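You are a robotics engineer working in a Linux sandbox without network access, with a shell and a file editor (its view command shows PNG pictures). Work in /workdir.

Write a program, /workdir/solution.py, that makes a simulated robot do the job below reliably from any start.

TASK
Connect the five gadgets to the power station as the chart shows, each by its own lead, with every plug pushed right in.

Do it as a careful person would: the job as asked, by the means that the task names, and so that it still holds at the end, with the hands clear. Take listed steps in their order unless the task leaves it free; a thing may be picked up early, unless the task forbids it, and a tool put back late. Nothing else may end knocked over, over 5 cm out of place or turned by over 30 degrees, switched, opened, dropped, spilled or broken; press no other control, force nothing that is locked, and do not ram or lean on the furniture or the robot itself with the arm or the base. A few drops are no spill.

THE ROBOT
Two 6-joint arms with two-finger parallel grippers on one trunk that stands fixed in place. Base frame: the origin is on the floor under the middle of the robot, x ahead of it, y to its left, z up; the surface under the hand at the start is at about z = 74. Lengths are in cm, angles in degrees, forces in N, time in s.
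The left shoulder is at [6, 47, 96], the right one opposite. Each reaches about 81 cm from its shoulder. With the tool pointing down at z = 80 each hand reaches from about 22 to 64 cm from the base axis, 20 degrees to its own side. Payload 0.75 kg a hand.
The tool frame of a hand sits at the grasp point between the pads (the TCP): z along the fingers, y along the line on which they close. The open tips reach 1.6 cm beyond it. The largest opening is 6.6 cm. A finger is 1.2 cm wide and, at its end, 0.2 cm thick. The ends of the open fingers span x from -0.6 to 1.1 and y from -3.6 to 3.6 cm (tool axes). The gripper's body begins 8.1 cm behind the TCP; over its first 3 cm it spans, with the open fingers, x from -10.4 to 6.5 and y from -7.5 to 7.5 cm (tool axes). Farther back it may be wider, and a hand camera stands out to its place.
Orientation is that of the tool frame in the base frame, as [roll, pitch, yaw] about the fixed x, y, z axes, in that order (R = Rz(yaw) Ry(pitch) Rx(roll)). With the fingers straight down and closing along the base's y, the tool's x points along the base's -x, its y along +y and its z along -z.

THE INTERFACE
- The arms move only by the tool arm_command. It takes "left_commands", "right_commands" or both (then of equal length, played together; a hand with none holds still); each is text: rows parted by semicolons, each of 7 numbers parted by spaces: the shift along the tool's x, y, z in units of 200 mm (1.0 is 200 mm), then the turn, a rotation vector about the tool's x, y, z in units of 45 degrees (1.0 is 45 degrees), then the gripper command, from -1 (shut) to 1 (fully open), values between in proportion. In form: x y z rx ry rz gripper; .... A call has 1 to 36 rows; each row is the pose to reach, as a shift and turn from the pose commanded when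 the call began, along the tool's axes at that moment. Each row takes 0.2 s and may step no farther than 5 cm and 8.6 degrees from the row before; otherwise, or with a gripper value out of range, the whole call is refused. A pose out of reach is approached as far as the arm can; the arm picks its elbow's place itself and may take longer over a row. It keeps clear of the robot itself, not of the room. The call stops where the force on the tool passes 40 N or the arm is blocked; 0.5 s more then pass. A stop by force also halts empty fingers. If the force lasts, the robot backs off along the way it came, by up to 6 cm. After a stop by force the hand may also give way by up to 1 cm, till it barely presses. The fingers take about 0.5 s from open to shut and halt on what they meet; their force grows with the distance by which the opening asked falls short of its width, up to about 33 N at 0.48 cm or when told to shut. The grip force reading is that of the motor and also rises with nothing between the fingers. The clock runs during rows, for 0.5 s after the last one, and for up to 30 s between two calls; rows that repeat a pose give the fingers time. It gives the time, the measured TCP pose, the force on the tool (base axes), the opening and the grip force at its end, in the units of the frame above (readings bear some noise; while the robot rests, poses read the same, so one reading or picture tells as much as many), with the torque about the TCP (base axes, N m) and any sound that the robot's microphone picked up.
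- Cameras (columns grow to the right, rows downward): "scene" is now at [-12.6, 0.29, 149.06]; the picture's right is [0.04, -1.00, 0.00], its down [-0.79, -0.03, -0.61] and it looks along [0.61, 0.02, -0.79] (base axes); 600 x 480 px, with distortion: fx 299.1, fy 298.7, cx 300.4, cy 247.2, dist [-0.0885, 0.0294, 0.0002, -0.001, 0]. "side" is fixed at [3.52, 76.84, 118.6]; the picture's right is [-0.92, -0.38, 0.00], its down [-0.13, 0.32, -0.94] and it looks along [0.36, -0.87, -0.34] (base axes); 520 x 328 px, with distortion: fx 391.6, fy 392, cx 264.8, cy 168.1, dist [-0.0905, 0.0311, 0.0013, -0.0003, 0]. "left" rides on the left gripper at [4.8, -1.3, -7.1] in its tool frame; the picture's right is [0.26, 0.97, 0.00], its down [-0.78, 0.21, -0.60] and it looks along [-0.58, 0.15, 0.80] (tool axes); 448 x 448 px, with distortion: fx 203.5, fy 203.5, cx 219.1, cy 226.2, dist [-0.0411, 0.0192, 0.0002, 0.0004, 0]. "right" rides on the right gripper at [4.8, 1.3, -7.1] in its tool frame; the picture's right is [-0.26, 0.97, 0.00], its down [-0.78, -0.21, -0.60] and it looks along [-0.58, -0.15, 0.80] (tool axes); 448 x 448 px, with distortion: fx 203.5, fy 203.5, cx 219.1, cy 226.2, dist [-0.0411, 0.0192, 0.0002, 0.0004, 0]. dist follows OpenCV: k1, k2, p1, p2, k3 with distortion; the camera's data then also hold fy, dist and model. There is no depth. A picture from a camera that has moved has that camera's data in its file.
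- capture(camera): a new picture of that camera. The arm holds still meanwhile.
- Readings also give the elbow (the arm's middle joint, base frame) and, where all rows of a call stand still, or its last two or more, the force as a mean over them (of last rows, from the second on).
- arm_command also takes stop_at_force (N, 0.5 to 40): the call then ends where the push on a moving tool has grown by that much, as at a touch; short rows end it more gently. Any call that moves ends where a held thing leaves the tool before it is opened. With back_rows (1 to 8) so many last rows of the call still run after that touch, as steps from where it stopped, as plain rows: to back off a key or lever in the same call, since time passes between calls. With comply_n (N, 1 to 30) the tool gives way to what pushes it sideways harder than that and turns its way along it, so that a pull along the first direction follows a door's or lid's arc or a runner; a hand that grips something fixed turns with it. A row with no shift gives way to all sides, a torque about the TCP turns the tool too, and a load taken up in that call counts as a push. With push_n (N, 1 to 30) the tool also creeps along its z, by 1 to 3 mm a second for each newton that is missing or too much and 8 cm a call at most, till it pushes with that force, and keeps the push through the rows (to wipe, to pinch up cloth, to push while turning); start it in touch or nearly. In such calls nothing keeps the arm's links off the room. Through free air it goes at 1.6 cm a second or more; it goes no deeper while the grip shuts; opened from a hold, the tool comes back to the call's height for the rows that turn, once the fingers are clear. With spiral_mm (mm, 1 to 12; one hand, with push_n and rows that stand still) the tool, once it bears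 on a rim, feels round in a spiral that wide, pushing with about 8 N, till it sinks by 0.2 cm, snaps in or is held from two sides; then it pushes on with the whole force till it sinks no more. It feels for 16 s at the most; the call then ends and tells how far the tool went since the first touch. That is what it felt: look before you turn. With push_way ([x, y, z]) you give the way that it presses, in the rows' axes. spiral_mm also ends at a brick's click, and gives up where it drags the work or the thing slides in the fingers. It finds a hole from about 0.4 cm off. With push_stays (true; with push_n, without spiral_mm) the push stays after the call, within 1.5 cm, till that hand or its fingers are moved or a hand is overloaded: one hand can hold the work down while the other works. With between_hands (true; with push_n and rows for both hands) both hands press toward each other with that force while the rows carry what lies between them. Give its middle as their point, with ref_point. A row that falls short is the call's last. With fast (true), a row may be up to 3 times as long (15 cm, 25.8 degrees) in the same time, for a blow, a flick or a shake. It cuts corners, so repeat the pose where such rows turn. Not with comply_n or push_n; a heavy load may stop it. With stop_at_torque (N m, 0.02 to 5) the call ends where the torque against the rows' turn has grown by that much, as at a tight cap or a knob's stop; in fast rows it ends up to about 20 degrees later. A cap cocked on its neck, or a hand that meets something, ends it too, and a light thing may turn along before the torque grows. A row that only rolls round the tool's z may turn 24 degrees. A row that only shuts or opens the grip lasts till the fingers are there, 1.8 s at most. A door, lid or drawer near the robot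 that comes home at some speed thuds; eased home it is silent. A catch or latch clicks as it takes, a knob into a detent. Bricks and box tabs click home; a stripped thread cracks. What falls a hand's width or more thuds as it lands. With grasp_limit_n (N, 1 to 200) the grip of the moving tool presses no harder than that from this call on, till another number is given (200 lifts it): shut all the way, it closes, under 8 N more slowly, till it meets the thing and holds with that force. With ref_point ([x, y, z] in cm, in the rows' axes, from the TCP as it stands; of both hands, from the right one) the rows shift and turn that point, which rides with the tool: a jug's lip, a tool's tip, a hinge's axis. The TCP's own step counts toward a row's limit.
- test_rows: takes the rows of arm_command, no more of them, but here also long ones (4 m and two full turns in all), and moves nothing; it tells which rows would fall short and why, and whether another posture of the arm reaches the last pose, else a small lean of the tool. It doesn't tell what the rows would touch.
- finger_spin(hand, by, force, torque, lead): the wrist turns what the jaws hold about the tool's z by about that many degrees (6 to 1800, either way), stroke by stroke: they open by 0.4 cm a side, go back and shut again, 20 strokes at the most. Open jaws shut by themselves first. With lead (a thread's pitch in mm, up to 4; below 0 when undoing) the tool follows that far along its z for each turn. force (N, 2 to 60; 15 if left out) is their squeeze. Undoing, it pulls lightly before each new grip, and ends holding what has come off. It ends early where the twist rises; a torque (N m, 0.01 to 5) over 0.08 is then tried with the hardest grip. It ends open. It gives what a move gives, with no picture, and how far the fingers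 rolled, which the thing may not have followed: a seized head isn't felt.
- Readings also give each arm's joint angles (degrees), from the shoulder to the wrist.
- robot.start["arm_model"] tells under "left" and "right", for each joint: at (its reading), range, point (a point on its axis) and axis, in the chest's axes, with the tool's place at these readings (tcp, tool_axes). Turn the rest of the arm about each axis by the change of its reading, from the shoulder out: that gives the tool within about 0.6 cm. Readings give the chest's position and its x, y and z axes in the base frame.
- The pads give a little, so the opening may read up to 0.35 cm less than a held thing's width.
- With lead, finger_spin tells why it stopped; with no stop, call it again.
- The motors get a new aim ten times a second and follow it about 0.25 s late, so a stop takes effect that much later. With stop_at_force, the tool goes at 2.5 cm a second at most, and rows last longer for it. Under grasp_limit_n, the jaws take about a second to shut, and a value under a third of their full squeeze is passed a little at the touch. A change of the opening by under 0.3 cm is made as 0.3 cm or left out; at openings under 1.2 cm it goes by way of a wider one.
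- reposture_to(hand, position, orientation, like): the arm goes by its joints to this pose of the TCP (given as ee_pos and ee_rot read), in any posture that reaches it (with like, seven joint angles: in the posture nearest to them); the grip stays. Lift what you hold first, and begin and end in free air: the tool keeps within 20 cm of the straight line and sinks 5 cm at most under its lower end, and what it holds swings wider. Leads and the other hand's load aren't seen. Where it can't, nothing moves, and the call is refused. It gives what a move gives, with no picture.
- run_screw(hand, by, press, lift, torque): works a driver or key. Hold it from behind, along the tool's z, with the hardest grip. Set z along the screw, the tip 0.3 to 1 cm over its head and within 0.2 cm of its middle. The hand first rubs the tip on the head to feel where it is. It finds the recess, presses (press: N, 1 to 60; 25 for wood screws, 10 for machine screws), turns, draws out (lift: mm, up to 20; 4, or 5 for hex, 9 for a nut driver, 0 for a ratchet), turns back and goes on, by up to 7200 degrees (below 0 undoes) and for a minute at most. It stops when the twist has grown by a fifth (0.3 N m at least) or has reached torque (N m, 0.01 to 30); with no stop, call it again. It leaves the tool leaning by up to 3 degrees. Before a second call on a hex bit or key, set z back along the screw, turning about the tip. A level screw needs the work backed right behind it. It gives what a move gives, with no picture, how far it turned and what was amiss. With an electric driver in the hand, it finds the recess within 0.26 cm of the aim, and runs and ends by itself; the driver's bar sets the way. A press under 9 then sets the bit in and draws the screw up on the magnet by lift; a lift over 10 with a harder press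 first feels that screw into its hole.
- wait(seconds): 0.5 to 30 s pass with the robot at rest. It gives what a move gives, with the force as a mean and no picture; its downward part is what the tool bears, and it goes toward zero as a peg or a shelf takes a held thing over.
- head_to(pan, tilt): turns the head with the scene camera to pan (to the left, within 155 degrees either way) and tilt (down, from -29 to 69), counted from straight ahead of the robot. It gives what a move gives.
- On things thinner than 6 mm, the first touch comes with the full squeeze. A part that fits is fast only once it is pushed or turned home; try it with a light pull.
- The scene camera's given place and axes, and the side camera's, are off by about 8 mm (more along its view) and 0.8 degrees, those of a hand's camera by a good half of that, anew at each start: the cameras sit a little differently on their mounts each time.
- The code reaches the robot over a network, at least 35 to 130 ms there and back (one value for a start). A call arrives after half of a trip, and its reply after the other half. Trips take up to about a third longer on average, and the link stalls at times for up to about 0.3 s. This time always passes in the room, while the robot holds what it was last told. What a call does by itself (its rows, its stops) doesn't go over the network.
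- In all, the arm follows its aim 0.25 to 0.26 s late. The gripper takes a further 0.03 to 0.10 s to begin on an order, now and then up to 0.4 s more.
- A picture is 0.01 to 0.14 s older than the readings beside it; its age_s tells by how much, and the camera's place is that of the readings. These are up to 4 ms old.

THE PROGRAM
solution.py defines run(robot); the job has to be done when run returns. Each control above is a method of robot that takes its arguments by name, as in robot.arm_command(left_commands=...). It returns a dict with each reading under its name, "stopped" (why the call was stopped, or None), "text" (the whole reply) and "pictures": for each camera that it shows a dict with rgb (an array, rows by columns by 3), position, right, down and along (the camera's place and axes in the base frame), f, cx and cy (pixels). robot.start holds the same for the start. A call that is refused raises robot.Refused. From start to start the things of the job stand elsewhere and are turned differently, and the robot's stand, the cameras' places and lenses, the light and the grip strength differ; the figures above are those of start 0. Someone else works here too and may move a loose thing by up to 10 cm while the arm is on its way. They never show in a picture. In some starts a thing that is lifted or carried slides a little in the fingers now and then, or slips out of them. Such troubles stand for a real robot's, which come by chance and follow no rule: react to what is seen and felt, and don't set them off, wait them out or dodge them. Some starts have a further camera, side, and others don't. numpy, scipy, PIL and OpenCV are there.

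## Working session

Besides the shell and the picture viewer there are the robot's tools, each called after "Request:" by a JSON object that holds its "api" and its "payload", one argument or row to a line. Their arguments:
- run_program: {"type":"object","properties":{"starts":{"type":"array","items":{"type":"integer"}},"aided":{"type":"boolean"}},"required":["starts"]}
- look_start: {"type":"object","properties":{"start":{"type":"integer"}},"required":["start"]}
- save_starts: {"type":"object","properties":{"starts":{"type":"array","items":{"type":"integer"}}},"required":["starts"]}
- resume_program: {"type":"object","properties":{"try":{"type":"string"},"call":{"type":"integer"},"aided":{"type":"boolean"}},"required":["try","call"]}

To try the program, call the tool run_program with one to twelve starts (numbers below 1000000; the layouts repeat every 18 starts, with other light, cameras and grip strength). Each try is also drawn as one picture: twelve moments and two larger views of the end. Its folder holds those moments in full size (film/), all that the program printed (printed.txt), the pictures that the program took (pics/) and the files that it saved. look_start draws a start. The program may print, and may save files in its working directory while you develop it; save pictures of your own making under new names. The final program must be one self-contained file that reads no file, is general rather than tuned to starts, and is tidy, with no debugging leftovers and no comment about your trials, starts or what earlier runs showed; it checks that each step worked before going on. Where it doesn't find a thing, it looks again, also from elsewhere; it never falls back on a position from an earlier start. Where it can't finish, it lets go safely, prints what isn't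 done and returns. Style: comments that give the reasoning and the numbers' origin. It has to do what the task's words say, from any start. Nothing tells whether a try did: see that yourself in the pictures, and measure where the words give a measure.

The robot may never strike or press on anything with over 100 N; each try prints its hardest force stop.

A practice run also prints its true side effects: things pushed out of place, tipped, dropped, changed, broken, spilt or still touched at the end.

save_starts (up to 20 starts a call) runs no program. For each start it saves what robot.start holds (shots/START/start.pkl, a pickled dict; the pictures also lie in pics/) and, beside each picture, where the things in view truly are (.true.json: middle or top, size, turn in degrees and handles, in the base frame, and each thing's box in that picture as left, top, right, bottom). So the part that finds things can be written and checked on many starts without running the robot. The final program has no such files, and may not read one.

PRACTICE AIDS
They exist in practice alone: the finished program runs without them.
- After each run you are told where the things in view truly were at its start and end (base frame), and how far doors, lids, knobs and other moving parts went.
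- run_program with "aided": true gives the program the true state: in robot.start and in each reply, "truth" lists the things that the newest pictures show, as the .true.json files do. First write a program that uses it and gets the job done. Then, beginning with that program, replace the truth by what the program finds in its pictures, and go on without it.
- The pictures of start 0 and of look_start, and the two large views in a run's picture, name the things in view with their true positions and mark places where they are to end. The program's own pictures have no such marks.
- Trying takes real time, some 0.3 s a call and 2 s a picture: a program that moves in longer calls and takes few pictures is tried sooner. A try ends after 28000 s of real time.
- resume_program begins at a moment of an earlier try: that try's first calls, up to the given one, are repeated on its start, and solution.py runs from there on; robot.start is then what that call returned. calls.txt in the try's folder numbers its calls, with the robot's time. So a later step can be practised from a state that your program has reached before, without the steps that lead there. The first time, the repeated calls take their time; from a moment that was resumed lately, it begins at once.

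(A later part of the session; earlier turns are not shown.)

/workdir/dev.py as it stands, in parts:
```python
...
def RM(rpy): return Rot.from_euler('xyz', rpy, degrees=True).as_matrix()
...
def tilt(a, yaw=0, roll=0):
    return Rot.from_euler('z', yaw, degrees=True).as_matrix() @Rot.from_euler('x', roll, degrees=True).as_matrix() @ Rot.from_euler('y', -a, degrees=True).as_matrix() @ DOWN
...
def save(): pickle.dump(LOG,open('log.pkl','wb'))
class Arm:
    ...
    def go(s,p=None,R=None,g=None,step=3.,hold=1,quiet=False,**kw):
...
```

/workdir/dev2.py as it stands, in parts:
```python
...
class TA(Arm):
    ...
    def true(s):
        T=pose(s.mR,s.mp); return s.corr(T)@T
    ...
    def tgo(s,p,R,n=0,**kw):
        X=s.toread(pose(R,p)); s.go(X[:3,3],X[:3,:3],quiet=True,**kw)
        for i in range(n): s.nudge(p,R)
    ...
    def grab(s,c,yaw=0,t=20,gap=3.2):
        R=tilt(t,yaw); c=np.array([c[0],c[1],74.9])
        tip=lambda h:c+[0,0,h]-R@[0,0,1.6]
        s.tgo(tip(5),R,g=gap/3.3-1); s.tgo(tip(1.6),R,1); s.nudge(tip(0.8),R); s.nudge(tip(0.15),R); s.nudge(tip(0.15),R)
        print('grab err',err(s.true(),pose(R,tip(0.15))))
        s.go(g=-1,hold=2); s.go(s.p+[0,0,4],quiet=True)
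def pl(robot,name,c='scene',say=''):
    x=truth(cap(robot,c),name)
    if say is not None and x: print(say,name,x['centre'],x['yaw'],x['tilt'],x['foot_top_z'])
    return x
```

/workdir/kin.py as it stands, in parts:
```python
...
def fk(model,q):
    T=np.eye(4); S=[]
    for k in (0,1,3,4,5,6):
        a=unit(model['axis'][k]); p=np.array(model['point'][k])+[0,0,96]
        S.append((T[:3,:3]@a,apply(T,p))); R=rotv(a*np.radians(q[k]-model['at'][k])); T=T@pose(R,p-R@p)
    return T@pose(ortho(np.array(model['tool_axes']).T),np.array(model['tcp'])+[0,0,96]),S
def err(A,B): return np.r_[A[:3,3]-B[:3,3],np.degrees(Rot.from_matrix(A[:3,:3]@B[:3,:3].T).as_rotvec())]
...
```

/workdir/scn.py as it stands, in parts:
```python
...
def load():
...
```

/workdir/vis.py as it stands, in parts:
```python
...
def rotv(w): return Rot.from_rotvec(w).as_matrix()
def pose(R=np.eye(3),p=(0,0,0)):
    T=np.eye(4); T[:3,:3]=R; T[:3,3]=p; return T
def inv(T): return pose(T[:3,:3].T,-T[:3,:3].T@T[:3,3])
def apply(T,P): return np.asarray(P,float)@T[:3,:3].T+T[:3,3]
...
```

```bash
cd /workdir; python - <<'E' | sed 's/  */ /g'
import pickle
from kin import *
from dev import RM
m,rec=pickle.load(open('runs/008_start0/rec.pkl','rb'))
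P=None
for tag,T,o in rec:
    Tm=pose(RM(o['left_ee_rot']),o['left_ee_pos'])
    if tag in('j5','j3','x','j6'): print(tag,(T[:3,3]-P[0][:3,3]),np.degrees(Rot.from_matrix(T[:3,:3]@P[0][:3,:3].T).as_rotvec()),'moved',err(Tm,P[1]),'err',err(T,Tm),o['left_wrist_force'])
    P=T,Tm
E
head -30 runs/008_start0/calls.txt | tail -3; ls runs/008_start0
```

```text
j3 [-0.05 0.07 -0.08] [0.12 0.09 0. ] moved [ 0.03 0. -0.01 0. -0.1 0.1 ] err [-0.09 0.17 -0.07 0.12 0.09 -0.2 ] [3.8, -3.5, 0.5]
j3 [-0.05 0.07 -0.08] [ 0.12 0.09 -0. ] moved [-0.03 0. -0.02 -0.09 0.1 0.07] err [-0.11 0.25 -0.13 0.34 0.07 -0.27] [1.3, -1.1, 1.5]
j3 [-0.05 0.07 -0.08] [0.12 0.09 0. ] moved [-0.01 0.01 -0.02 0.09 0. 0.03] err [-0.15 0.31 -0.18 0.37 0.16 -0.3 ] [5.7, -8.0, 2.3]
j3 [-0.05 0.07 -0.08] [ 0.12 0.09 -0. ] moved [-0.06 0.09 -0.07 0.19 0.1 -0.13] err [-0.14 0.29 -0.19 0.3 0.14 -0.17] [6.1, -8.0, 2.5]
j3 [-0.05 0.07 -0.08] [0.12 0.09 0. ] moved [-0.2 0.25 -0.32 0.38 0.3 -0.17] err [ 0.01 0.11 0.05 0.05 -0.07 -0. ] [7.0, -10.0, 1.6]
j3 [-0.05 0.07 -0.08] [0.12 0.09 0. ] moved [-0.02 0.02 -0.02 -0.09 0.2 0.17] err [-0.02 0.17 -0.01 0.27 -0.18 -0.17] [1.1, -1.2, -0.5]
j3 [-0.05 0.07 -0.08] [ 0.12 0.09 -0. ] moved [-0.01 0.01 -0.01 0.09 -0. 0.03] err [-0.07 0.23 -0.07 0.3 -0.1 -0.2 ] [3.1, -6.5, -0.5]
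j3 [ 0.05 -0.07 0.08] [-0.12 -0.09 0. ] moved [-0.01 0.01 -0.01 0. 0. 0. ] err [-0. 0.15 0.01 0.17 -0.18 -0.2 ] [3.8, -4.7, 0.2]
j3 [ 0.05 -0.07 0.08] [-0.12 -0.09 -0. ] moved [-0.02 0.02 -0.01 0.09 0.1 -0.07] err [ 0.07 0.05 0.1 -0.05 -0.37 -0.14] [-1.9, 2.6, -1.1]
j3 [ 0.05 -0.07 0.08] [-0.12 -0.09 -0. ] moved [-0.09 0.05 -0.02 0.09 0.1 -0.07] err [ 0.21 -0.07 0.2 -0.26 -0.56 -0.07] [-6.8, 7.6, -0.5]
j3 [ 0.05 -0.07 0.08] [-0.12 -0.09 0. ] moved [ 0.05 -0.03 0.04 -0.09 -0.1 -0.03] err [ 0.21 -0.11 0.24 -0.29 -0.54 -0.04] [-8.6, 12.2, -1.6]
j3 [ 0.05 -0.07 0.08] [-0.12 -0.09 -0. ] moved [ 0.08 -0.09 0.08 -0.09 0. 0.07] err [ 0.18 -0.09 0.23 -0.32 -0.63 -0.1 ] [-8.8, 12.7, -1.9]
j3 [ 0.05 -0.07 0.08] [-0.12 -0.09 0. ] moved [ 0.12 0. 0.11 0.09 -0.3 0.13] err [ 0.11 -0.17 0.2 -0.54 -0.41 -0.24] [-6.7, 10.9, -0.6]
j3 [ 0.05 -0.07 0.08] [-0.12 -0.09 -0. ] moved [-0.02 -0.16 0.12 -0.19 -0.2 -0.07] err [ 0.18 -0.08 0.16 -0.47 -0.3 -0.17] [-8.8, 12.9, -1.8]
j3 [ 0.05 -0.07 0.08] [-0.12 -0.09 -0. ] moved [ 0.09 -0.11 0.15 -0.19 -0.1 -0.07] err [ 0.14 -0.04 0.09 -0.41 -0.29 -0.1 ] [-9.8, 12.8, -1.9]
j3 [ 0.05 -0.07 0.08] [-0.12 -0.09 0. ] moved [ 0.04 -0.09 0.07 -0.09 -0. 0.07] err [ 0.15 -0.02 0.1 -0.43 -0.37 -0.17] [-7.9, 12.1, -2.2]
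j3 [ 0.05 -0.07 0.08] [-0.12 -0.09 -0. ] moved [ 0.01 -0.02 0.01 0. 0. 0. ] err [ 0.19 -0.08 0.17 -0.56 -0.46 -0.17] [-5.4, 5.9, -0.9]
j3 [ 0.05 -0.07 0.08] [-0.12 -0.09 0. ] moved [ 0.01 -0.01 0.02 0. -0.1 0.1 ] err [ 0.23 -0.14 0.22 -0.68 -0.44 -0.27] [-5.8, 9.2, -1.9]
j3 [ 0.05 -0.07 0.08] [-0.12 -0.09 -0. ] moved [ 0.05 -0.2 0.04 -0.47 -0. -0.37] err [ 0.23 -0.01 0.26 -0.33 -0.53 0.1 ] [-2.1, 4.0, -2.2]
j3 [-0.05 0.07 -0.08] [0.12 0.09 0. ] moved [ 0.03 0.01 0.01 -0.09 -0. -0.03] err [ 0.15 0.05 0.17 -0.12 -0.44 0.14] [0.1, -1.1, -1.0]
j3 [-0.05 0.07 -0.08] [ 0.12 0.09 -0. ] moved [0. 0.01 0. 0.09 0. 0.03] err [ 0.1 0.11 0.1 -0.09 -0.36 0.1 ] [3.5, -5.3, 0.6]
j3 [-0.05 0.07 -0.08] [0.12 0.09 0. ] moved [ 0.03 0.04 0.01 -0. -0.2 -0.1 ] err [ 0.02 0.15 0.01 0.04 -0.07 0.2 ] [4.4, -6.9, -0.3]
j3 [-0.05 0.07 -0.08] [ 0.12 0.09 -0. ] moved [ 0. 0.02 -0.01 0.09 -0. 0.13] err [-0.03 0.2 -0.06 0.06 0.01 0.07] [5.4, -10.5, 1.3]
j3 [-0.05 0.07 -0.08] [0.12 0.09 0. ] moved [ 0. 0.03 -0.03 -0.09 0.1 0.07] err [-0.08 0.24 -0.11 0.28 0. 0. ] [5.9, -10.3, 0.8]
j5 [-0.04 0.1 -0.01] [0.26 0.12 0.09] moved [ 0. 0. 0. -0.09 0.1 0.17] err [ 0. 0.12 0.08 0.17 -0.18 0.06] [4.1, -6.0, 0.6]
j5 [-0.04 0.1 -0.01] [0.26 0.12 0.09] moved [-0.09 0.06 -0.01 0.19 0.2 0.07] err [ 0.05 0.15 0.07 0.24 -0.27 0.09] [1.8, -0.6, -0.7]
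j5 [-0.04 0.1 -0.01] [0.26 0.12 0.09] moved [ 0.02 0.1 -0.01 0.28 -0.2 0. ] err [-0. 0.15 0.07 0.22 0.05 0.18] [0.8, -0.4, -1.1]
j5 [-0.04 0.1 -0.01] [0.26 0.12 0.09] moved [-0.11 0.24 -0.02 0.66 0.4 0.13] err [ 0.07 0.01 0.08 -0.18 -0.24 0.14] [-3.5, 4.8, -2.1]
j5 [-0.04 0.1 -0.01] [0.26 0.12 0.09] moved [0. 0. 0. 0. 0. 0.] err [ 0.03 0.1 0.07 0.08 -0.12 0.23] [1.0, -2.6, -0.3]
j5 [-0.04 0.1 -0.01] [0.26 0.12 0.09] moved [-0.07 0.11 -0.05 0.19 0.3 0.27] err [ 0.06 0.09 0.11 0.15 -0.31 0.06] [-2.6, 4.4, -1.2]
j5 [-0.04 0.1 -0.01] [0.26 0.12 0.09] moved [ 0.03 0.02 0.01 0.09 -0.1 -0.07] err [-0.01 0.17 0.09 0.32 -0.09 0.22] [-0.2, -0.6, 0.1]
j5 [ 0.04 -0.1 0.01] [-0.26 -0.12 -0.09] moved [0. 0. 0. 0. 0. 0.] err [ 0.03 0.07 0.1 0.06 -0.21 0.13] [0.5, -0.3, -0.3]
j5 [ 0.04 -0.1 0.01] [-0.26 -0.12 -0.09] moved [-0.01 0.03 0.04 0.09 -0. 0.03] err [ 0.08 -0.06 0.07 -0.3 -0.32 0. ] [-3.2, 5.1, -0.5]
j5 [ 0.04 -0.1 0.01] [-0.26 -0.12 -0.09] moved [ 0. -0.01 0.01 0. 0. 0. ] err [ 0.12 -0.14 0.07 -0.56 -0.44 -0.09] [-5.2, 6.7, 0.0]
j5 [ 0.04 -0.1 0.01] [-0.26 -0.12 -0.09] moved [ 0.05 -0.17 0. -0.47 -0.1 -0.06] err [ 0.11 -0.07 0.08 -0.35 -0.45 -0.12] [-1.2, 1.0, 0.4]
j5 [ 0.04 -0.1 0.01] [-0.26 -0.12 -0.09] moved [-0.01 -0.02 0. -0.09 -0. 0.07] err [ 0.15 -0.15 0.09 -0.51 -0.57 -0.28] [-7.5, 11.2, -1.1]
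j5 [ 0.04 -0.1 0.01] [-0.26 -0.12 -0.09] moved [ 0.2 -0.25 0.02 -0.75 -0.6 -0.47] err [-0.01 0.01 0.09 -0.02 -0.08 0.09] [7.6, -10.0, 0.9]
j5 [ 0.04 -0.1 0.01] [-0.26 -0.12 -0.09] moved [-0.01 0. -0.01 0. 0. 0. ] err [ 0.04 -0.09 0.11 -0.28 -0.2 -0. ] [-1.4, 3.2, -0.7]
j5 [ 0.04 -0.1 0.01] [-0.26 -0.12 -0.09] moved [-0.04 -0.04 0.01 0. 0. 0.1 ] err [ 0.12 -0.15 0.11 -0.54 -0.32 -0.2 ] [-3.5, 6.8, -1.4]
j5 [ 0.04 -0.1 0.01] [-0.26 -0.12 -0.09] moved [ 0.05 -0.23 0. -0.56 -0.2 -0.2 ] err [ 0.11 -0.01 0.13 -0.24 -0.23 -0.09] [0.6, -1.7, 0.1]
j5 [ 0.04 -0.1 0.01] [-0.26 -0.12 -0.09] moved [-0.02 -0.02 0. 0. 0.1 -0.2 ] err [ 0.16 -0.09 0.14 -0.5 -0.44 0.02] [-5.4, 5.1, -0.8]
j5 [ 0.04 -0.1 0.02] [-0.26 -0.12 -0.09] moved [ 0.01 -0.12 0.02 -0.38 0. -0.04] err [ 0.19 -0.07 0.14 -0.39 -0.56 -0.04] [-1.9, 0.9, -0.5]
j5 [ 0.04 -0.1 0.02] [-0.26 -0.12 -0.09] moved [ 0. -0.02 0.02 -0.09 0. -0.03] err [ 0.23 -0.14 0.13 -0.55 -0.68 -0.09] [-6.2, 8.1, -1.5]
j5 [-0.04 0.1 -0.02] [0.26 0.12 0.09] moved [ 0.02 -0.01 0.01 -0. 0. 0.1 ] err [ 0.17 -0.04 0.11 -0.29 -0.56 -0.1 ] [0.1, -2.1, 0.0]
j5 [-0.04 0.1 -0.02] [0.26 0.12 0.09] moved [ 0. 0.05 0. 0.09 -0. -0.07] err [ 0.13 0.01 0.09 -0.12 -0.45 0.06] [-3.8, 5.7, -1.2]
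j5 [-0.04 0.1 -0.01] [0.26 0.12 0.09] moved [0.01 0. 0.01 0. 0. 0. ] err [ 0.09 0.11 0.07 0.14 -0.33 0.15] [-1.6, 2.4, -1.7]
j5 [-0.04 0.1 -0.01] [0.26 0.12 0.09] moved [ 0.02 0.02 0. 0.09 -0.1 0.03] err [ 0.03 0.18 0.05 0.3 -0.12 0.21] [3.9, -4.8, -1.0]
j5 [-0.04 0.1 -0.01] [0.26 0.12 0.09] moved [-0.11 0.26 -0.04 0.75 0.3 0.27] err [ 0.1 0.02 0.08 -0.19 -0.3 0.03] [-4.3, 6.1, -1.1]
j6 [-0. 0. -0.] [-0.1 0. 0.28] moved [0.01 0. 0.01 0. 0. 0. ] err [ 0.09 0.02 0.07 -0.29 -0.3 0.31] [-4.1, 5.0, -1.5]
j6 [-0. 0. -0.] [-0.1 0. 0.28] moved [ 0. 0. 0.01 -0.19 -0. 0.53] err [ 0.09 0.02 0.06 -0.2 -0.3 0.06] [1.3, -2.0, 0.9]
j6 [-0. 0. -0.] [-0.1 0. 0.28] moved [ 0.01 0. 0. -0.19 -0. 0.43] err [ 0.08 0.02 0.06 -0.11 -0.3 -0.09] [1.0, -2.4, 1.3]
j6 [-0. 0. -0.] [-0.1 0. 0.28] moved [0. 0. 0. 0. 0. 0.] err [ 0.08 0.02 0.06 -0.22 -0.3 0.2 ] [1.1, -2.8, 2.2]
j6 [-0. 0. -0.] [-0.1 0. 0.28] moved [ 0. 0. 0. -0.19 -0. 0.53] err [ 0.08 0.02 0.06 -0.13 -0.3 -0.05] [1.2, -1.8, 1.2]
j6 [-0. 0. -0.] [-0.1 0. 0.28] moved [ 0.02 -0.02 0. -0.09 -0.1 -0.03] err [ 0.06 0.04 0.06 -0.14 -0.19 0.26] [4.1, -7.0, 1.4]
j6 [-0. 0. -0.] [-0.1 0. 0.28] moved [ 0.01 -0.01 -0.01 -0.19 -0.01 0.43] err [ 0.05 0.05 0.07 -0.05 -0.19 0.11] [5.4, -6.9, 1.0]
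j6 [ 0. -0. 0.] [ 0.1 -0. -0.28] moved [ 0. 0.01 -0.01 0. 0. 0. ] err [ 0.05 0.04 0.08 0.05 -0.19 -0.17] [4.4, -6.0, 0.9]
j6 [ 0. -0. 0.] [ 0.1 -0. -0.28] moved [ 0.01 0.03 0.01 0.1 -0.1 -0.17] err [ 0.04 0.01 0.07 0.05 -0.09 -0.28] [1.5, -4.9, 0.5]
j6 [ 0. -0. 0.] [ 0.1 -0. -0.28] moved [ 0. 0.01 -0.01 0. 0. 0. ] err [ 0.04 0. 0.08 0.16 -0.09 -0.57] [2.7, -3.6, 0.0]
j6 [ 0. -0. 0.] [ 0.1 -0. -0.28] moved [ 0.02 -0.03 0. 0.19 0. -0.73] err [ 0.02 0.03 0.08 0.07 -0.1 -0.12] [5.7, -8.2, 1.0]
j6 [ 0. -0. 0.] [ 0.1 -0. -0.28] moved [-0.01 0.01 -0.01 0. 0. 0. ] err [ 0.03 0.02 0.09 0.17 -0.1 -0.4 ] [5.6, -7.7, -0.2]
j6 [ 0. -0. 0.] [ 0.1 -0. -0.28] moved [ 0.01 0.02 0. 0.09 0. -0.07] err [ 0.02 0. 0.09 0.18 -0.1 -0.62] [4.8, -6.8, -0.2]
j6 [ 0. -0. 0.] [ 0.1 -0. -0.28] moved [-0.1 -0.05 -0.04 0.19 0.2 -1.03] err [ 0.12 0.05 0.13 0.09 -0.3 0.13] [-0.9, 1.0, -1.1]
j6 [ 0. -0. 0.] [ 0.1 -0. -0.28] moved [ 0.03 0.04 0.02 0.19 -0.1 -0.03] err [ 0.09 0.01 0.11 0.01 -0.2 -0.12] [-1.9, 2.6, -0.6]
j6 [ 0. -0. 0.] [ 0.1 -0. -0.28] moved [0. 0. 0.01 0. 0. 0. ] err [ 0.09 0.01 0.1 0.11 -0.2 -0.4 ] [-5.2, 8.0, -2.4]
j6 [ 0. -0. 0.] [ 0.1 -0. -0.28] moved [ 0.01 -0.01 0.01 0.09 -0. -0.27] err [ 0.08 0.02 0.09 0.12 -0.2 -0.41] [-1.2, 2.7, -0.9]
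j6 [ 0. -0. 0.] [ 0.1 -0. -0.28] moved [ 0.05 0.02 -0.01 0.09 -0. -0.27] err [ 0.03 -0. 0.1 0.12 -0.2 -0.43] [-1.1, 1.9, 0.5]
j6 [ 0. -0. 0.] [ 0.1 -0. -0.28] moved [ 0.02 0.01 0. 0.09 -0.1 -0.27] err [ 0.01 -0.01 0.1 0.13 -0.1 -0.45] [2.3, -4.1, 1.4]
j6 [-0. 0. -0.] [-0.1 0. 0.28] moved [ 0. 0. 0. 0.09 -0. 0.03] err [ 0.01 -0.01 0.1 -0.06 -0.09 -0.2 ] [-1.8, 1.6, -0.3]
j6 [-0. 0. -0.] [-0.1 0. 0.28] moved [0. 0. 0. 0. 0. 0.] err [ 0.01 -0.01 0.1 -0.16 -0.09 0.08] [-0.8, 1.9, -0.2]
j6 [-0. 0. -0.] [-0.1 0. 0.28] moved [ 0.02 -0.04 0.01 -0.28 -0.1 0.4 ] err [-0.01 0.03 0.09 0.02 0. -0.03] [-0.2, 0.4, 0.0]
j6 [-0. 0. -0.] [-0.1 0. 0.28] moved [ 0. 0. 0. -0.09 0. -0.03] err [-0.01 0.03 0.09 0.01 0. 0.28] [-1.2, 1.4, -0.7]
j6 [-0. 0. -0.] [-0.1 0. 0.28] moved [-0.14 0.12 -0.03 0.38 0.4 0.34] err [ 0.13 -0.09 0.12 -0.47 -0.4 0.23] [-7.7, 13.3, -2.1]
x [ 0.1 0. -0. ] [-0. -0. -0.] moved [-0.01 -0.01 0.01 0. 0. 0. ] err [ 0.24 -0.08 0.11 -0.47 -0.4 0.23] [-9.3, 11.8, -2.2]
x [0.1 0. 0. ] [0. 0. 0.] moved [ 0.02 -0.01 0.02 -0. 0. 0.1 ] err [ 0.32 -0.07 0.09 -0.47 -0.4 0.13] [-6.2, 7.2, -1.0]
x [0.1 0. 0. ] [0. 0. 0.] moved [ 0.03 0. 0.02 -0.09 0. -0.03] err [ 0.39 -0.07 0.07 -0.38 -0.4 0.16] [-7.1, 7.9, 0.1]
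x [0.1 0. 0. ] [0. 0. 0.] moved [0.13 0.04 0.04 0. 0. 0. ] err [ 0.36 -0.11 0.03 -0.38 -0.4 0.16] [-9.7, 12.7, -0.9]
x [0.1 0. 0. ] [0. 0. 0.] moved [ 0.1 0.04 0.03 -0. -0.1 0. ] err [ 0.36 -0.15 0. -0.38 -0.3 0.16] [-9.5, 11.3, -0.6]
x [0.1 0. 0. ] [0. 0. 0.] moved [ 0.1 0.02 0.05 -0.09 0. -0.03] err [ 0.36 -0.17 -0.05 -0.28 -0.3 0.2 ] [-8.6, 11.5, 0.1]
x [0.1 0. 0. ] [0. 0. 0.] moved [ 0.15 -0.06 0.11 -0.09 -0.1 0.07] err [ 0.31 -0.11 -0.16 -0.19 -0.2 0.13] [-9.9, 12.3, -0.1]
x [0.1 0. 0. ] [0. 0. 0.] moved [ 0.06 -0.09 0.06 -0.19 -0.1 -0.07] err [ 0.35 -0.02 -0.22 -0. -0.1 0.2 ] [-11.1, 13.3, 0.2]
x [0.1 0. 0. ] [0. 0. 0.] moved [ 0.19 0.02 0.11 -0.09 0. 0.07] err [ 0.26 -0.04 -0.33 0.09 -0.1 0.13] [-11.5, 14.3, 0.1]
x [0.1 0. 0. ] [0. 0. 0.] moved [ 0.04 -0.04 0.02 -0.09 -0.1 -0.03] err [ 0.32 0. -0.35 0.19 -0. 0.17] [-11.4, 14.2, 0.9]
x [0.1 0. 0. ] [0. 0. 0.] moved [ 0.1 0. -0.07 0.09 0.1 0.03] err [ 0.32 0. -0.28 0.09 -0.1 0.13] [-12.8, 15.5, 0.6]
x [0.1 0. 0. ] [0. 0. 0.] moved [ 0.13 -0.07 0.02 -0.19 -0.1 -0.07] err [ 0.29 0.07 -0.3 0.28 -0. 0.2 ] [-11.0, 15.7, 0.1]
x [-0.1 0. 0. ] [0. 0. 0.] moved [ 0.03 -0.01 0.01 0. 0. 0. ] err [ 0.16 0.08 -0.31 0.28 -0. 0.2 ] [-6.2, 8.4, 0.9]
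x [-0.1 0. 0. ] [0. 0. 0.] moved [-0.04 -0.03 0. 0. 0. 0. ] err [ 0.1 0.11 -0.31 0.28 -0. 0.2 ] [-4.7, 7.1, 1.3]
x [-0.1 0. 0. ] [0. 0. 0.] moved [-0.01 -0.02 -0.01 0. 0. 0. ] err [ 0.01 0.13 -0.3 0.28 -0. 0.2 ] [-0.4, 1.1, 2.2]
x [-0.1 0. 0. ] [0. 0. 0.] moved [-0.02 0. -0.01 0. 0. 0. ] err [-0.07 0.13 -0.29 0.28 -0. 0.2 ] [-0.3, 1.2, 0.3]
x [-0.1 0. 0. ] [0. 0. 0.] moved [-0.08 -0.06 0.02 0. 0. 0. ] err [-0.09 0.19 -0.31 0.28 -0. 0.2 ] [2.6, -2.1, 1.0]
x [-0.1 0. 0. ] [0. 0. 0.] moved [-0.17 -0.13 -0.03 -0.09 0. 0.07] err [-0.02 0.32 -0.28 0.38 -0. 0.14] [5.7, -6.8, 1.6]
x [-0.1 0. 0. ] [0. 0. 0.] moved [-0.07 0.13 -0.13 0.19 0.2 -0.03] err [-0.05 0.19 -0.15 0.19 -0.2 0.17] [7.0, -9.3, 1.3]
x [-0.1 0. 0. ] [0. 0. 0.] moved [-0.13 0.06 -0.13 0.19 0.1 0.07] err [-0.02 0.13 -0.02 -0. -0.3 0.1 ] [7.5, -10.3, 1.0]
x [-0.1 0. 0. ] [0. 0. 0.] moved [-0.1 -0.03 -0.04 0.09 -0. 0.03] err [-0.02 0.16 0.02 -0.09 -0.3 0.07] [8.2, -9.9, 0.3]
x [-0.1 0. 0. ] [0. 0. 0.] moved [-0.12 0. -0.08 0. 0. 0. ] err [ 0. 0.16 0.1 -0.09 -0.3 0.07] [8.3, -10.8, 0.9]
x [-0.1 0. 0. ] [0. 0. 0.] moved [-0.01 0.01 -0.01 0.09 -0. -0.07] err [-0.09 0.15 0.11 -0.19 -0.3 0.13] [7.3, -9.5, 0.1]
x [-0.1 0. 0. ] [0. 0. 0.] moved [-0.14 0.04 -0.12 0. 0.1 0.1 ] err [-0.05 0.11 0.23 -0.19 -0.4 0.03] [8.2, -10.8, 1.5]
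x [-0.1 0. 0. ] [0. 0. 0.] moved [-0.02 -0.01 -0.01 0.09 -0. -0.07] err [-0.13 0.12 0.24 -0.28 -0.4 0.1 ] [4.4, -5.6, -0.1]
x [-0.1 0. 0. ] [0. 0. 0.] moved [-0.04 0.05 -0.05 0. 0. 0. ] err [-0.19 0.07 0.29 -0.28 -0.4 0.1 ] [9.1, -11.8, -0.3]
x [-0.1 0. 0. ] [0. 0. 0.] moved [-0.14 -0.04 -0.04 0.09 0.1 0.03] err [-0.15 0.11 0.33 -0.38 -0.5 0.06] [8.5, -11.3, -0.8]
28 31.9 s arm_command
29 32.7 s arm_command
30 33.5 s arm_command
calls.txt
film
film.png
pics
printed.txt
rec.pkl
solution.py
```

```bash
cd /workdir; cat >> dev2.py <<'E'
K=np.array([170,220,260,100,155,40.])
def compl(m,q,P):
    Tf,S=fk(m,q); Jp=np.array([np.cross(a,P-p) for a,p in S]).T/100; Jt=np.array([np.cross(a,Tf[:3,3]-p) for a,p in S]).T; Jr=np.array([a for a,p in S]).T
    return np.vstack([Jt,Jr])@(Jp.T/K[:,None])
def txt(o): return [l for l in o['text'].split('\n') if not l.startswith(('time','left','right','chest','head'))]
E
cat > solution.py <<'E'
import sys; sys.path.insert(0,'/workdir')
from dev2 import *
def run(robot):
    L=TA(robot,'left'); R=TA(robot,'right')
    R.go([28,-40,98],tilt(0),quiet=True)
    name='yellow wide plug'; m=robot.start['arm_model']['left']
    L.grab([38.4,27.9],t=15); 
    Rt=tilt(15)
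    L.tgo([37,4.7,81],Rt); L.tgo([37,4.7,79.2],Rt,1)
    offs=[]
    def note(say,pic=True):
        T=L.true(); x=None
        if pic: x=pl(robot,name,'left',None); offs.append(apply(inv(T),x['centre']))
        if say is not None: print(say,(x['centre'],x['yaw'],x['tilt']) if x else '','fk',apply(T,np.mean(offs[:10],0)),'rot',err(T,pose(Rt))[3:],'F',L.o['left_wrist_force'],L.o['left_torque'],txt(L.o))
    note('a')
    for d in (4,3.2,2.5,2,1.6,1.3,1.0,0.8,0.6,0.45,0.3,0.15,0,-.1):
        tgt=np.array([43.4,4.78,78.1])-Rt@np.mean(offs[:10],0)
        e=tgt-[d,0,0]-L.true()[:3,3]
        L.go(L.p+e*[1,.5,.5],quiet=True); note(None)
    note('pre'); off=np.mean(offs[:10],0)
    C=compl(m,np.array(L.o['left_joint angles']),apply(pose(L.mR,L.mp),off)); print(C.T*10)
    for i in range(45):
        F=np.array(L.o['left_wrist_force']); e=np.array([0,4.78,78.1])-apply(L.true(),off); e[0]=0
        d=C@[1.5*(np.linalg.norm(F)<31),0,0]
        L.go(L.p+d[:3]+.6*e,rotv(d[3:])@L.R,quiet=True,hold=12); note(i,i%2==0)
        if L.o['stopped']: break
    save()
E
```

```text
(no output)
```

Request:
{"api": "run_program", "payload": {
  "starts": [0],
  "aided": true
}}

```text
start 0: the program ran to its end; ended at 161 s after 102 calls; force stops 1, the hardest at 40 N; side effects: ch yellow a is still touched; picture: runs/013_start0/film.png
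truly, at the start (base frame, cm): red charging lead middle [27.2, -15.5, 75.1]; red wide plug middle [38.6, -12.6, 75.3], turned -90.0 degrees; red small plug middle [38.6, -18.4, 75.5], turned -90.0 degrees; yellow charging lead middle [27.2, 25.0, 75.1]; yellow wide plug middle [38.6, 27.9, 75.3], turned -90.0 degrees; yellow small plug middle [38.5, 22.1, 75.3], turned -90.0 degrees; black charging lead middle [27.2, 11.5, 75.1]; black wide plug middle [38.6, 14.4, 75.3], turned -90.0 degrees; black small plug middle [38.6, 8.6, 75.5], turned -90.0 degrees; white charging lead middle [27.2, -29.0, 75.1]; white wide plug middle [38.6, -26.1, 75.3], turned -90.0 degrees; white small plug middle [38.5, -31.9, 75.3], turned -90.0 degrees; purple charging lead middle [27.2, -2.0, 75.1]; purple wide plug middle [38.6, 0.9, 75.3], turned -90.0 degrees; purple small plug middle [38.5, -4.9, 75.3], turned -90.0 degrees; charging board middle [37.7, -2.0, 76.0], turned -90.0 degrees
truly, at the end (base frame, cm): red charging lead middle [27.5, -15.5, 75.1]; red wide plug middle [39.0, -12.6, 75.3], turned -90.0 degrees; red small plug middle [39.0, -18.4, 75.5], turned -90.0 degrees; yellow charging lead middle [32.8, 10.2, 77.1]; yellow wide plug middle [44.9, 4.8, 78.1], turned -90.0 degrees; yellow small plug middle [39.5, 20.7, 75.5], turned -62.0 degrees; black charging lead middle [27.7, 10.8, 75.1]; black wide plug middle [39.0, 14.4, 75.3], turned -86.0 degrees; black small plug middle [39.1, 8.6, 75.5], turned -88.0 degrees; white charging lead middle [27.5, -29.0, 75.1]; white wide plug middle [38.9, -26.1, 75.3], turned -90.0 degrees; white small plug middle [38.8, -31.9, 75.3], turned -90.0 degrees; purple charging lead middle [27.5, -2.0, 75.1]; purple wide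 plug middle [39.0, 0.9, 75.3], turned -90.0 degrees; purple small plug middle [38.8, -4.9, 75.3], turned -90.0 degrees; power station middle [51.7, 1.0, 79.1], turned -90.0 degrees
[44.57  4.75 78.19] rot [-0.15  0.26  1.05] F [-31.8, 12.3, -3.3] [-0.44, 0.01, -0.23] []
20 ([44.5, 4.9, 78.2], -89.0, 88) fk [44.58  4.74 78.19] rot [-0.15  0.26  1.15] F [-29.3, 10.8, -1.9] [-0.41, -0.03, -0.18] []
21  fk [44.61  4.75 78.19] rot [-0.15  0.26  1.15] F [-29.5, 10.5, -1.1] [-0.43, -0.08, -0.16] []
22 ([44.6, 4.9, 78.2], -89.0, 88) fk [44.64  4.78 78.17] rot [-0.15  0.26  1.15] F [-29.4, 9.1, 0.0] [-0.4, -0.02, -0.15] []
23  fk [44.66  4.77 78.17] rot [-0.15  0.26  1.15] F [-29.6, 9.3, 0.7] [-0.51, 0.17, -0.06] []
24 ([44.6, 4.8, 78.2], -89.0, 88) fk [44.67  4.77 78.17] rot [-0.05  0.26  1.18] F [-28.3, 6.4, -0.4] [-0.37, 0.21, -0.03] []
25  fk [44.71  4.75 78.17] rot [-0.15  0.25  1.26] F [-26.1, 2.6, 2.4] [0.25, 0.28, -0.11] []
26 ([44.6, 4.8, 78.1], -89.0, 88) fk [44.74  4.73 78.16] rot [-0.25  0.15  1.33] F [-22.9, -2.1, 4.7] [0.19, 0.65, 0.06] []
27  fk [44.76  4.73 78.16] rot [-0.35  0.15  1.3 ] F [-26.7, 0.4, 2.9] [0.12, 0.52, 0.04] []
28 ([44.7, 4.8, 78.1], -89.0, 88) fk [44.79  4.72 78.15] rot [-0.34  0.15  1.2 ] F [-32.3, 6.8, 2.0] [-0.11, 0.27, -0.01] []
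29  fk [44.81  4.72 78.15] rot [-0.33  0.15  1.1 ] F [-27.3, 0.5, 2.8] [0.18, 0.41, 0.02] []
30 ([44.7, 4.8, 78.1], -89.0, 90) fk [44.88  4.72 78.06] rot [-0.53 -0.25  1.22] F [-19.1, -10.5, 4.7] [0.14, 0.77, 0.09] []
31  fk [44.9   4.71 78.06] rot [-0.62 -0.25  1.09] F [-20.7, -10.5, 2.6] [0.12, 0.72, 0.13] []
32 ([44.8, 4.8, 78.1], -89.0, 91) fk [44.92  4.71 78.06] rot [-0.61 -0.45  1.08] F [-18.2, -12.8, 2.7] [0.08, 0.85, 0.08] []
33  fk [44.95  4.69 78.06] rot [-0.7  -0.54  0.95] F [-22.1, -10.6, 0.4] [0.07, 0.78, 0.12] []
34 ([44.8, 4.8, 78.1], -89.0, 91) fk [44.97  4.7  78.07] rot [-0.6  -0.54  0.88] F [-32.6, -1.2, -0.7] [-0.17, 0.63, -0.01] []
35  fk [44.99  4.69 78.07] rot [-0.69 -0.54  0.85] F [-26.1, -7.1, -0.7] [0.05, 0.81, 0.08] []
36 ([44.9, 4.8, 78.1], -89.0, 91) fk [44.99  4.68 78.07] rot [-0.69 -0.64  0.85] F [-33.2, 0.0, -2.4] [-0.25, 0.42, -0.04] []
37  fk [45.01  4.67 78.07] rot [-0.69 -0.64  0.85] F [-34.5, 1.2, -2.8] [-0.29, 0.38, -0.01] []
38 ([44.9, 4.8, 78.1], -90.0, 90) fk [45.03  4.68 78.08] rot [-0.69 -0.64  0.75] F [-28.9, -5.6, -3.1] [-0.05, 0.47, 0.01] []
39  fk [44.95  4.78 78.11] rot [-0.39 -0.53  0.63] F [-12.2, 14.2, -1.4] [-0.37, -0.14, -0.11] ['stops so far: 1, the hardest at 40 N', 'stopped in row 3 (left hand): the force on the tool passed its limit at 40 N (the readings are from after the stop); the commanded pose is now the measured one']
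```

```bash
cd /workdir; cat runs/013_start0/printed.txt | cut -c1-200 | sed 's/  */ /g' | head -42
```

```text
grab err [-0.06 -0.12 -0.24 -0.16 -0.03 0.01]
left go [37.96 29.21 76.51] -> [38.15, 28.88, 76.8] [-178.6, 13.7, -174.2] F [3.9, -2.7, 2.4] 1.61 33.0 
a ([37.8, 4.4, 78.4], -91.0, 92) fk [37.8 4.4 78.4] rot [-0.43 -0.33 -0.13] F [4.5, -5.6, 4.7] [0.31, 0.25, 0.1] []
pre ([43.4, 4.8, 78.0], -91.0, 91) fk [43.44 4.74 78.05] rot [0.4 0.11 0.21] F [-14.7, 16.2, 3.4] [-0.23, -0.33, -0.06] []
[[ 1.5 0.63 0.57 -0.01 -0.02 0.02]
 [ 0.64 1.44 -0.65 0.03 0.01 0.02]
 [ 0.56 -0.62 1.75 -0.03 -0.03 -0. ]]
0 ([43.5, 4.8, 78.1], -91.0, 91) fk [43.48 4.73 78.07] rot [0.41 0.4 0.14] F [-14.2, 15.5, 1.9] [-0.22, -0.25, -0.08] []
1 fk [43.54 4.73 78.04] rot [0.41 0.3 0.23] F [-8.5, 6.0, 2.4] [0.02, 0.22, 0.06] []
2 ([43.6, 4.8, 78.1], -90.0, 91) fk [43.6 4.73 78.06] rot [0.32 0.3 0.21] F [-7.6, 2.5, 2.5] [0.06, 0.08, 0.02] []
3 fk [43.64 4.74 78.06] rot [0.32 0.3 0.21] F [-7.0, -0.1, 2.2] [0.11, 0.1, 0.07] []
4 ([43.6, 4.8, 78.1], -90.0, 91) fk [43.64 4.74 78.05] rot [0.32 0.3 0.21] F [-13.7, 7.5, 0.0] [-0.26, -0.19, -0.17] []
5 fk [43.68 4.76 78.04] rot [0.32 0.3 0.21] F [-8.0, -0.6, 0.3] [-0.06, 0.19, 0.01] []
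6 ([43.8, 4.9, 78.1], -90.0, 91) fk [43.82 4.86 78.05] rot [0.44 0.41 0.15] F [-16.8, 10.0, -2.4] [-0.32, -0.01, -0.13] []
7 fk [43.87 4.84 78.04] rot [0.22 0.29 0.59] F [-7.2, -2.9, 1.3] [0.18, 0.36, 0.02] []
8 ([43.9, 4.9, 78.1], -90.0, 91) fk [43.87 4.83 78.04] rot [0.22 0.29 0.59] F [-15.1, 4.7, -1.8] [-0.28, -0.08, -0.08] []
9 fk [43.9 4.83 78.04] rot [0.23 0.4 0.4 ] F [-11.9, -0.3, -1.6] [0.12, 0.49, 0.08] []
10 ([43.9, 4.9, 78.1], -90.0, 91) fk [43.94 4.85 78.07] rot [0.23 0.4 0.4 ] F [-13.1, 0.5, -1.1] [-0.04, 0.28, -0.02] []
11 fk [43.98 4.84 78.08] rot [0.13 0.39 0.48] F [-21.4, 7.0, -2.2] [-0.23, -0.06, -0.17] []
12 ([44.0, 4.9, 78.1], -89.0, 91) fk [44. 4.8 78.07] rot [0.01 0.38 0.96] F [-19.6, 5.3, -0.8] [-0.23, 0.4, 0.0] []
13 fk [44.03 4.79 78.08] rot [0.11 0.38 0.89] F [-25.3, 11.7, -3.7] [-0.45, 0.05, -0.1] []
14 ([44.0, 4.9, 78.1], -90.0, 90) fk [44.05 4.78 78.1 ] rot [0.23 0.48 0.63] F [-27.9, 12.7, -4.3] [-0.33, -0.07, -0.21] []
15 fk [44.16 4.77 78.12] rot [0.14 0.48 0.61] F [-26.8, 10.9, -4.0] [-0.54, 0.14, -0.13] []
16 ([44.5, 4.9, 78.2], -90.0, 89) fk [44.52 4.8 78.17] rot [-0.23 0.17 0.6 ] F [-21.2, 1.7, -4.2] [0.04, 0.16, -0.14] ['heard: snap']
17 fk [44.54 4.79 78.18] rot [-0.24 0.16 0.91] F [-31.0, 13.8, -4.6] [-0.47, 0.1, -0.23] []
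18 ([44.5, 4.9, 78.2], -89.0, 88) fk [44.56 4.79 78.18] rot [-0.15 0.16 1.04] F [-27.5, 10.8, -4.8] [-0.47, 0.05, -0.21] []
19 fk [44.57 4.75 78.19] rot [-0.15 0.26 1.05] F [-31.8, 12.3, -3.3] [-0.44, 0.01, -0.23] []
20 ([44.5, 4.9, 78.2], -89.0, 88) fk [44.58 4.74 78.19] rot [-0.15 0.26 1.15] F [-29.3, 10.8, -1.9] [-0.41, -0.03, -0.18] []
21 fk [44.61 4.75 78.19] rot [-0.15 0.26 1.15] F [-29.5, 10.5, -1.1] [-0.43, -0.08, -0.16] []
22 ([44.6, 4.9, 78.2], -89.0, 88) fk [44.64 4.78 78.17] rot [-0.15 0.26 1.15] F [-29.4, 9.1, 0.0] [-0.4, -0.02, -0.15] []
23 fk [44.66 4.77 78.17] rot [-0.15 0.26 1.15] F [-29.6, 9.3, 0.7] [-0.51, 0.17, -0.06] []
24 ([44.6, 4.8, 78.2], -89.0, 88) fk [44.67 4.77 78.17] rot [-0.05 0.26 1.18] F [-28.3, 6.4, -0.4] [-0.37, 0.21, -0.03] []
25 fk [44.71 4.75 78.17] rot [-0.15 0.25 1.26] F [-26.1, 2.6, 2.4] [0.25, 0.28, -0.11] []
26 ([44.6, 4.8, 78.1], -89.0, 88) fk [44.74 4.73 78.16] rot [-0.25 0.15 1.33] F [-22.9, -2.1, 4.7] [0.19, 0.65, 0.06] []
27 fk [44.76 4.73 78.16] rot [-0.35 0.15 1.3 ] F [-26.7, 0.4, 2.9] [0.12, 0.52, 0.04] []
28 ([44.7, 4.8, 78.1], -89.0, 88) fk [44.79 4.72 78.15] rot [-0.34 0.15 1.2 ] F [-32.3, 6.8, 2.0] [-0.11, 0.27, -0.01] []
29 fk [44.81 4.72 78.15] rot [-0.33 0.15 1.1 ] F [-27.3, 0.5, 2.8] [0.18, 0.41, 0.02] []
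30 ([44.7, 4.8, 78.1], -89.0, 90) fk [44.88 4.72 78.06] rot [-0.53 -0.25 1.22] F [-19.1, -10.5, 4.7] [0.14, 0.77, 0.09] []
31 fk [44.9 4.71 78.06] rot [-0.62 -0.25 1.09] F [-20.7, -10.5, 2.6] [0.12, 0.72, 0.13] []
32 ([44.8, 4.8, 78.1], -89.0, 91) fk [44.92 4.71 78.06] rot [-0.61 -0.45 1.08] F [-18.2, -12.8, 2.7] [0.08, 0.85, 0.08] []
33 fk [44.95 4.69 78.06] rot [-0.7 -0.54 0.95] F [-22.1, -10.6, 0.4] [0.07, 0.78, 0.12] []
34 ([44.8, 4.8, 78.1], -89.0, 91) fk [44.97 4.7 78.07] rot [-0.6 -0.54 0.88] F [-32.6, -1.2, -0.7] [-0.17, 0.63, -0.01] []
```

```bash
cd /workdir; cat > solution.py <<'E'
import sys; sys.path.insert(0,'/workdir')
from dev2 import *
def trial(robot,L,name,at,sock,half,tests):
    m=robot.start['arm_model'][L.h]; S=np.array(sock)-[half,0,0]
    L.grab(at,t=15); Rt=tilt(15)
    L.tgo(S+[-6,0,3.5],Rt); L.tgo(S+[-6,0,1.5],Rt,1)
    offs=[]
    def note(say,pic=True):
        T=L.true(); x=None
        if pic: x=pl(robot,name,L.h,None); offs.append(apply(inv(T),x['centre']))
        if say is not None: print(say,(np.array(x['centre'])-S,x['yaw'],x['tilt']) if x else '','fk',apply(T,np.mean(offs[:10],0))-S,'F',L.o[L.h+'_wrist_force'],txt(L.o))
    note(name)
    for k,(dy,dz) in enumerate(tests):
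        print('---',dy,dz)
        for d in (4,3.2,2.5,2,1.6,1.3,1.0,0.8,0.6,0.45,0.3,0.15)[2*(k>0):]:
            e=S+[-d,dy,dz]-Rt@np.mean(offs[:10],0)-L.true()[:3,3]
            L.go(L.p+e*[1,.5,.5],quiet=True); note(None,k==0)
        note('pre',False); off=np.mean(offs[:10],0)
        C=compl(m,np.array(L.o[L.h+'_joint angles']),apply(pose(L.mR,L.mp),off))
        L.go(L.p+[.2,0,0],quiet=True); note('touch',False)
        last=k==len(tests)-1
        for i in range(30 if last else 4):
            F=np.array(L.o[L.h+'_wrist_force']); e=S-apply(L.true(),off); e[0]=0
            d=C@[1.5*(np.linalg.norm(F)<31),0,0]
            L.go(L.p+d[:3]+.6*e*last,rotv(d[3:])@L.R,quiet=True,hold=6)
            if last or i==3: note(i)
            if L.o['stopped'] or 'snap' in L.o['text']: break
        if last or 'snap' in L.o['text']: break
        L.go(L.p+[-4,0,0.4],Rt@L.true()[:3,:3].T@L.R,quiet=True,step=.5)
    note('end')
    L.go(g=0,hold=3); L.go(L.p+[-3,0,6]); pl(robot,name,L.h,'free')
def run(robot):
    L=TA(robot,'left'); R=TA(robot,'right')
    R.go([28,-40,98],tilt(0),quiet=True)
    T=((.2,0),(-.2,0),(0,.2),(0,-.2),(.35,0),(0,.35),(0,0))
    trial(robot,L,'yellow small plug',[38.3,22.1],[51.07,28.5,77.1],2.1,T)
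    L.go([28,40,98],tilt(0),quiet=True)
    trial(robot,R,'red small plug',[38.3,-18.4],[50.6,-15,77.1],2.25,T)
    save()
E
```

```text
(no output)
```

Request:
{"api": "run_program", "payload": {
  "starts": [0],
  "aided": true
}}

```text
start 0: the program ran to its end; ended at 387 s after 346 calls; force stops 0; side effects: none; picture: runs/014_start0/film.png
truly, at the start (base frame, cm): red charging lead middle [27.2, -15.5, 75.1]; red wide plug middle [38.6, -12.6, 75.3], turned -90.0 degrees; red small plug middle [38.6, -18.4, 75.5], turned -90.0 degrees; yellow charging lead middle [27.2, 25.0, 75.1]; yellow wide plug middle [38.6, 27.9, 75.3], turned -90.0 degrees; yellow small plug middle [38.5, 22.1, 75.3], turned -90.0 degrees; black charging lead middle [27.2, 11.5, 75.1]; black wide plug middle [38.6, 14.4, 75.3], turned -90.0 degrees; black small plug middle [38.6, 8.6, 75.5], turned -90.0 degrees; white charging lead middle [27.2, -29.0, 75.1]; white wide plug middle [38.6, -26.1, 75.3], turned -90.0 degrees; white small plug middle [38.5, -31.9, 75.3], turned -90.0 degrees; purple charging lead middle [27.2, -2.0, 75.1]; purple wide plug middle [38.6, 0.9, 75.3], turned -90.0 degrees; purple small plug middle [38.5, -4.9, 75.3], turned -90.0 degrees; charging board middle [37.7, -2.0, 76.0], turned -90.0 degrees
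truly, at the end (base frame, cm): red charging lead middle [35.5, -16.4, 75.4]; red wide plug middle [41.6, -10.0, 75.3], turned -83.0 degrees; red small plug middle [49.5, -15.0, 77.1], turned -90.0 degrees; yellow charging lead middle [36.9, 29.9, 75.5]; yellow wide plug middle [45.5, 30.0, 75.3], turned -119.0 degrees; yellow small plug middle [49.9, 28.5, 77.0], turned -89.0 degrees; black charging lead middle [27.3, 11.5, 75.1]; black wide plug middle [38.7, 14.4, 75.3], turned -90.0 degrees; black small plug middle [38.7, 8.6, 75.5], turned -90.0 degrees; white charging lead middle [27.3, -29.0, 75.1]; white wide plug middle [38.7, -26.1, 75.3], turned -90.0 degrees; white small plug middle [38.5, -31.9, 75.3], turned -90.0 degrees; purple charging lead middle [27.3, -2.0, 75.1]; purple wide plug middle [38.7, 0.9, 75.3], turned -90.0 degrees; purple small plug middle [38.6, -4.9, 75.3], turned -90.0 degrees; mini fan middle [53.8, -15.0, 80.0], turned -90.0 degrees
ch  fk [-0.02 -0.02  0.21] F [-13.5, -9.8, 3.3] []
3 (array([ 0.25, -0.1 ,  0.2 ]), -90.0, 91) fk [ 0.26 -0.08  0.24] F [-7.2, -0.2, 2.7] []
--- 0 -0.2
pre  fk [-0.12  0.04 -0.14] F [-11.8, -8.5, 3.6] []
touch  fk [ 0.01  0.05 -0.2 ] F [-13.2, -10.4, 2.5] []
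3 (array([0.45, 0.  , 0.  ]), -90.0, 91) fk [ 0.4   0.   -0.02] F [-13.9, -8.2, 2.6] []
--- 0.35 0
pre  fk [-0.22  0.38 -0.02] F [-13.2, -11.5, 4.2] []
touch  fk [0.02 0.39 0.05] F [-12.7, -10.0, 3.0] []
3 (array([0.25, 0.5 , 0.1 ]), -90.0, 91) fk [0.24 0.45 0.14] F [-18.5, -11.1, 3.7] []
--- 0 0.35
pre  fk [-0.1   0.04  0.34] F [-13.9, -10.4, 3.6] []
touch  fk [0.13 0.03 0.29] F [-13.2, -8.9, 4.2] []
3 (array([0.25, 0.1 , 0.4 ]), -90.0, 90) fk [0.25 0.06 0.34] F [-12.9, -4.6, 4.2] []
--- 0 0
pre  fk [-0.15 -0.01  0.05] F [-12.9, -10.7, 2.4] []
touch  fk [ 0.02  0.01 -0.01] F [-13.4, -11.4, 2.9] []
0 (array([0.25, 0.  , 0.1 ]), -90.0, 91) fk [ 0.19 -0.04  0.13] F [-13.4, -9.9, 3.0] []
1 (array([0.25, 0.  , 0.1 ]), -90.0, 90) fk [ 0.25 -0.02  0.1 ] F [-9.3, -5.2, 4.1] []
2 (array([0.35, 0.  , 0.  ]), -90.0, 90) fk [ 0.32 -0.03  0.02] F [-12.0, -8.6, 2.4] []
3 (array([0.35, 0.  , 0.  ]), -90.0, 90) fk [ 0.36 -0.01  0.01] F [-14.1, -9.8, 2.7] []
4 (array([0.45, 0.  , 0.  ]), -90.0, 90) fk [ 0.43 -0.01 -0.01] F [-8.1, -3.0, 4.0] []
5 (array([0.55, 0.  , 0.  ]), -90.0, 91) fk [ 0.53  0.01 -0.01] F [-6.6, -1.9, 3.9] []
6 (array([0.55, 0.  , 0.  ]), -90.0, 91) fk [ 0.57 -0.   -0.02] F [-18.8, -9.1, 2.3] []
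7 (array([0.65, 0.  , 0.  ]), -90.0, 91) fk [ 0.64 -0.02 -0.02] F [-15.1, -5.1, 1.8] []
8 (array([0.65, 0.  , 0.  ]), -90.0, 91) fk [ 0.66 -0.02 -0.01] F [-19.8, -9.2, 1.0] []
9 (array([0.65, 0.  , 0.  ]), -90.0, 91) fk [ 0.68 -0.01 -0.01] F [-20.7, -9.5, 0.7] []
10 (array([0.65, 0.  , 0.  ]), -90.0, 90) fk [ 0.71 -0.01  0.01] F [-22.5, -10.8, 0.6] []
11 (array([0.75, 0.  , 0.  ]), -91.0, 90) fk [ 0.77 -0.01  0.05] F [-23.4, -11.2, 1.5] []
12 (array([0.75, 0.  , 0.  ]), -91.0, 90) fk [ 0.8  -0.01  0.05] F [-26.0, -11.2, 0.8] []
13 (array([1.15, 0.  , 0.1 ]), -91.0, 91) fk [ 1.2  -0.    0.11] F [-13.9, -1.4, -0.3] ['heard: snap']
end (array([1.15, 0.  , 0.1 ]), -91.0, 91) fk [ 1.2  -0.    0.11] F [-13.9, -1.4, -0.3] ['heard: snap']
right go [ 50.21 -15.94  79.66] -> [49.85, -16.1, 79.09] [174.2, 16.7, 172.4] F [-8.8, -4.7, -1.5] 3.29 0.1 
right go [ 47.21 -15.94  85.66] -> [47.22, -15.92, 84.43] [174.6, 16.8, 172.5] F [14.4, 11.5, -7.2] 3.29 0.0 
free red small plug [49.5, -15.0, 77.1] -90.0 92 [76.4, 77.7]
```

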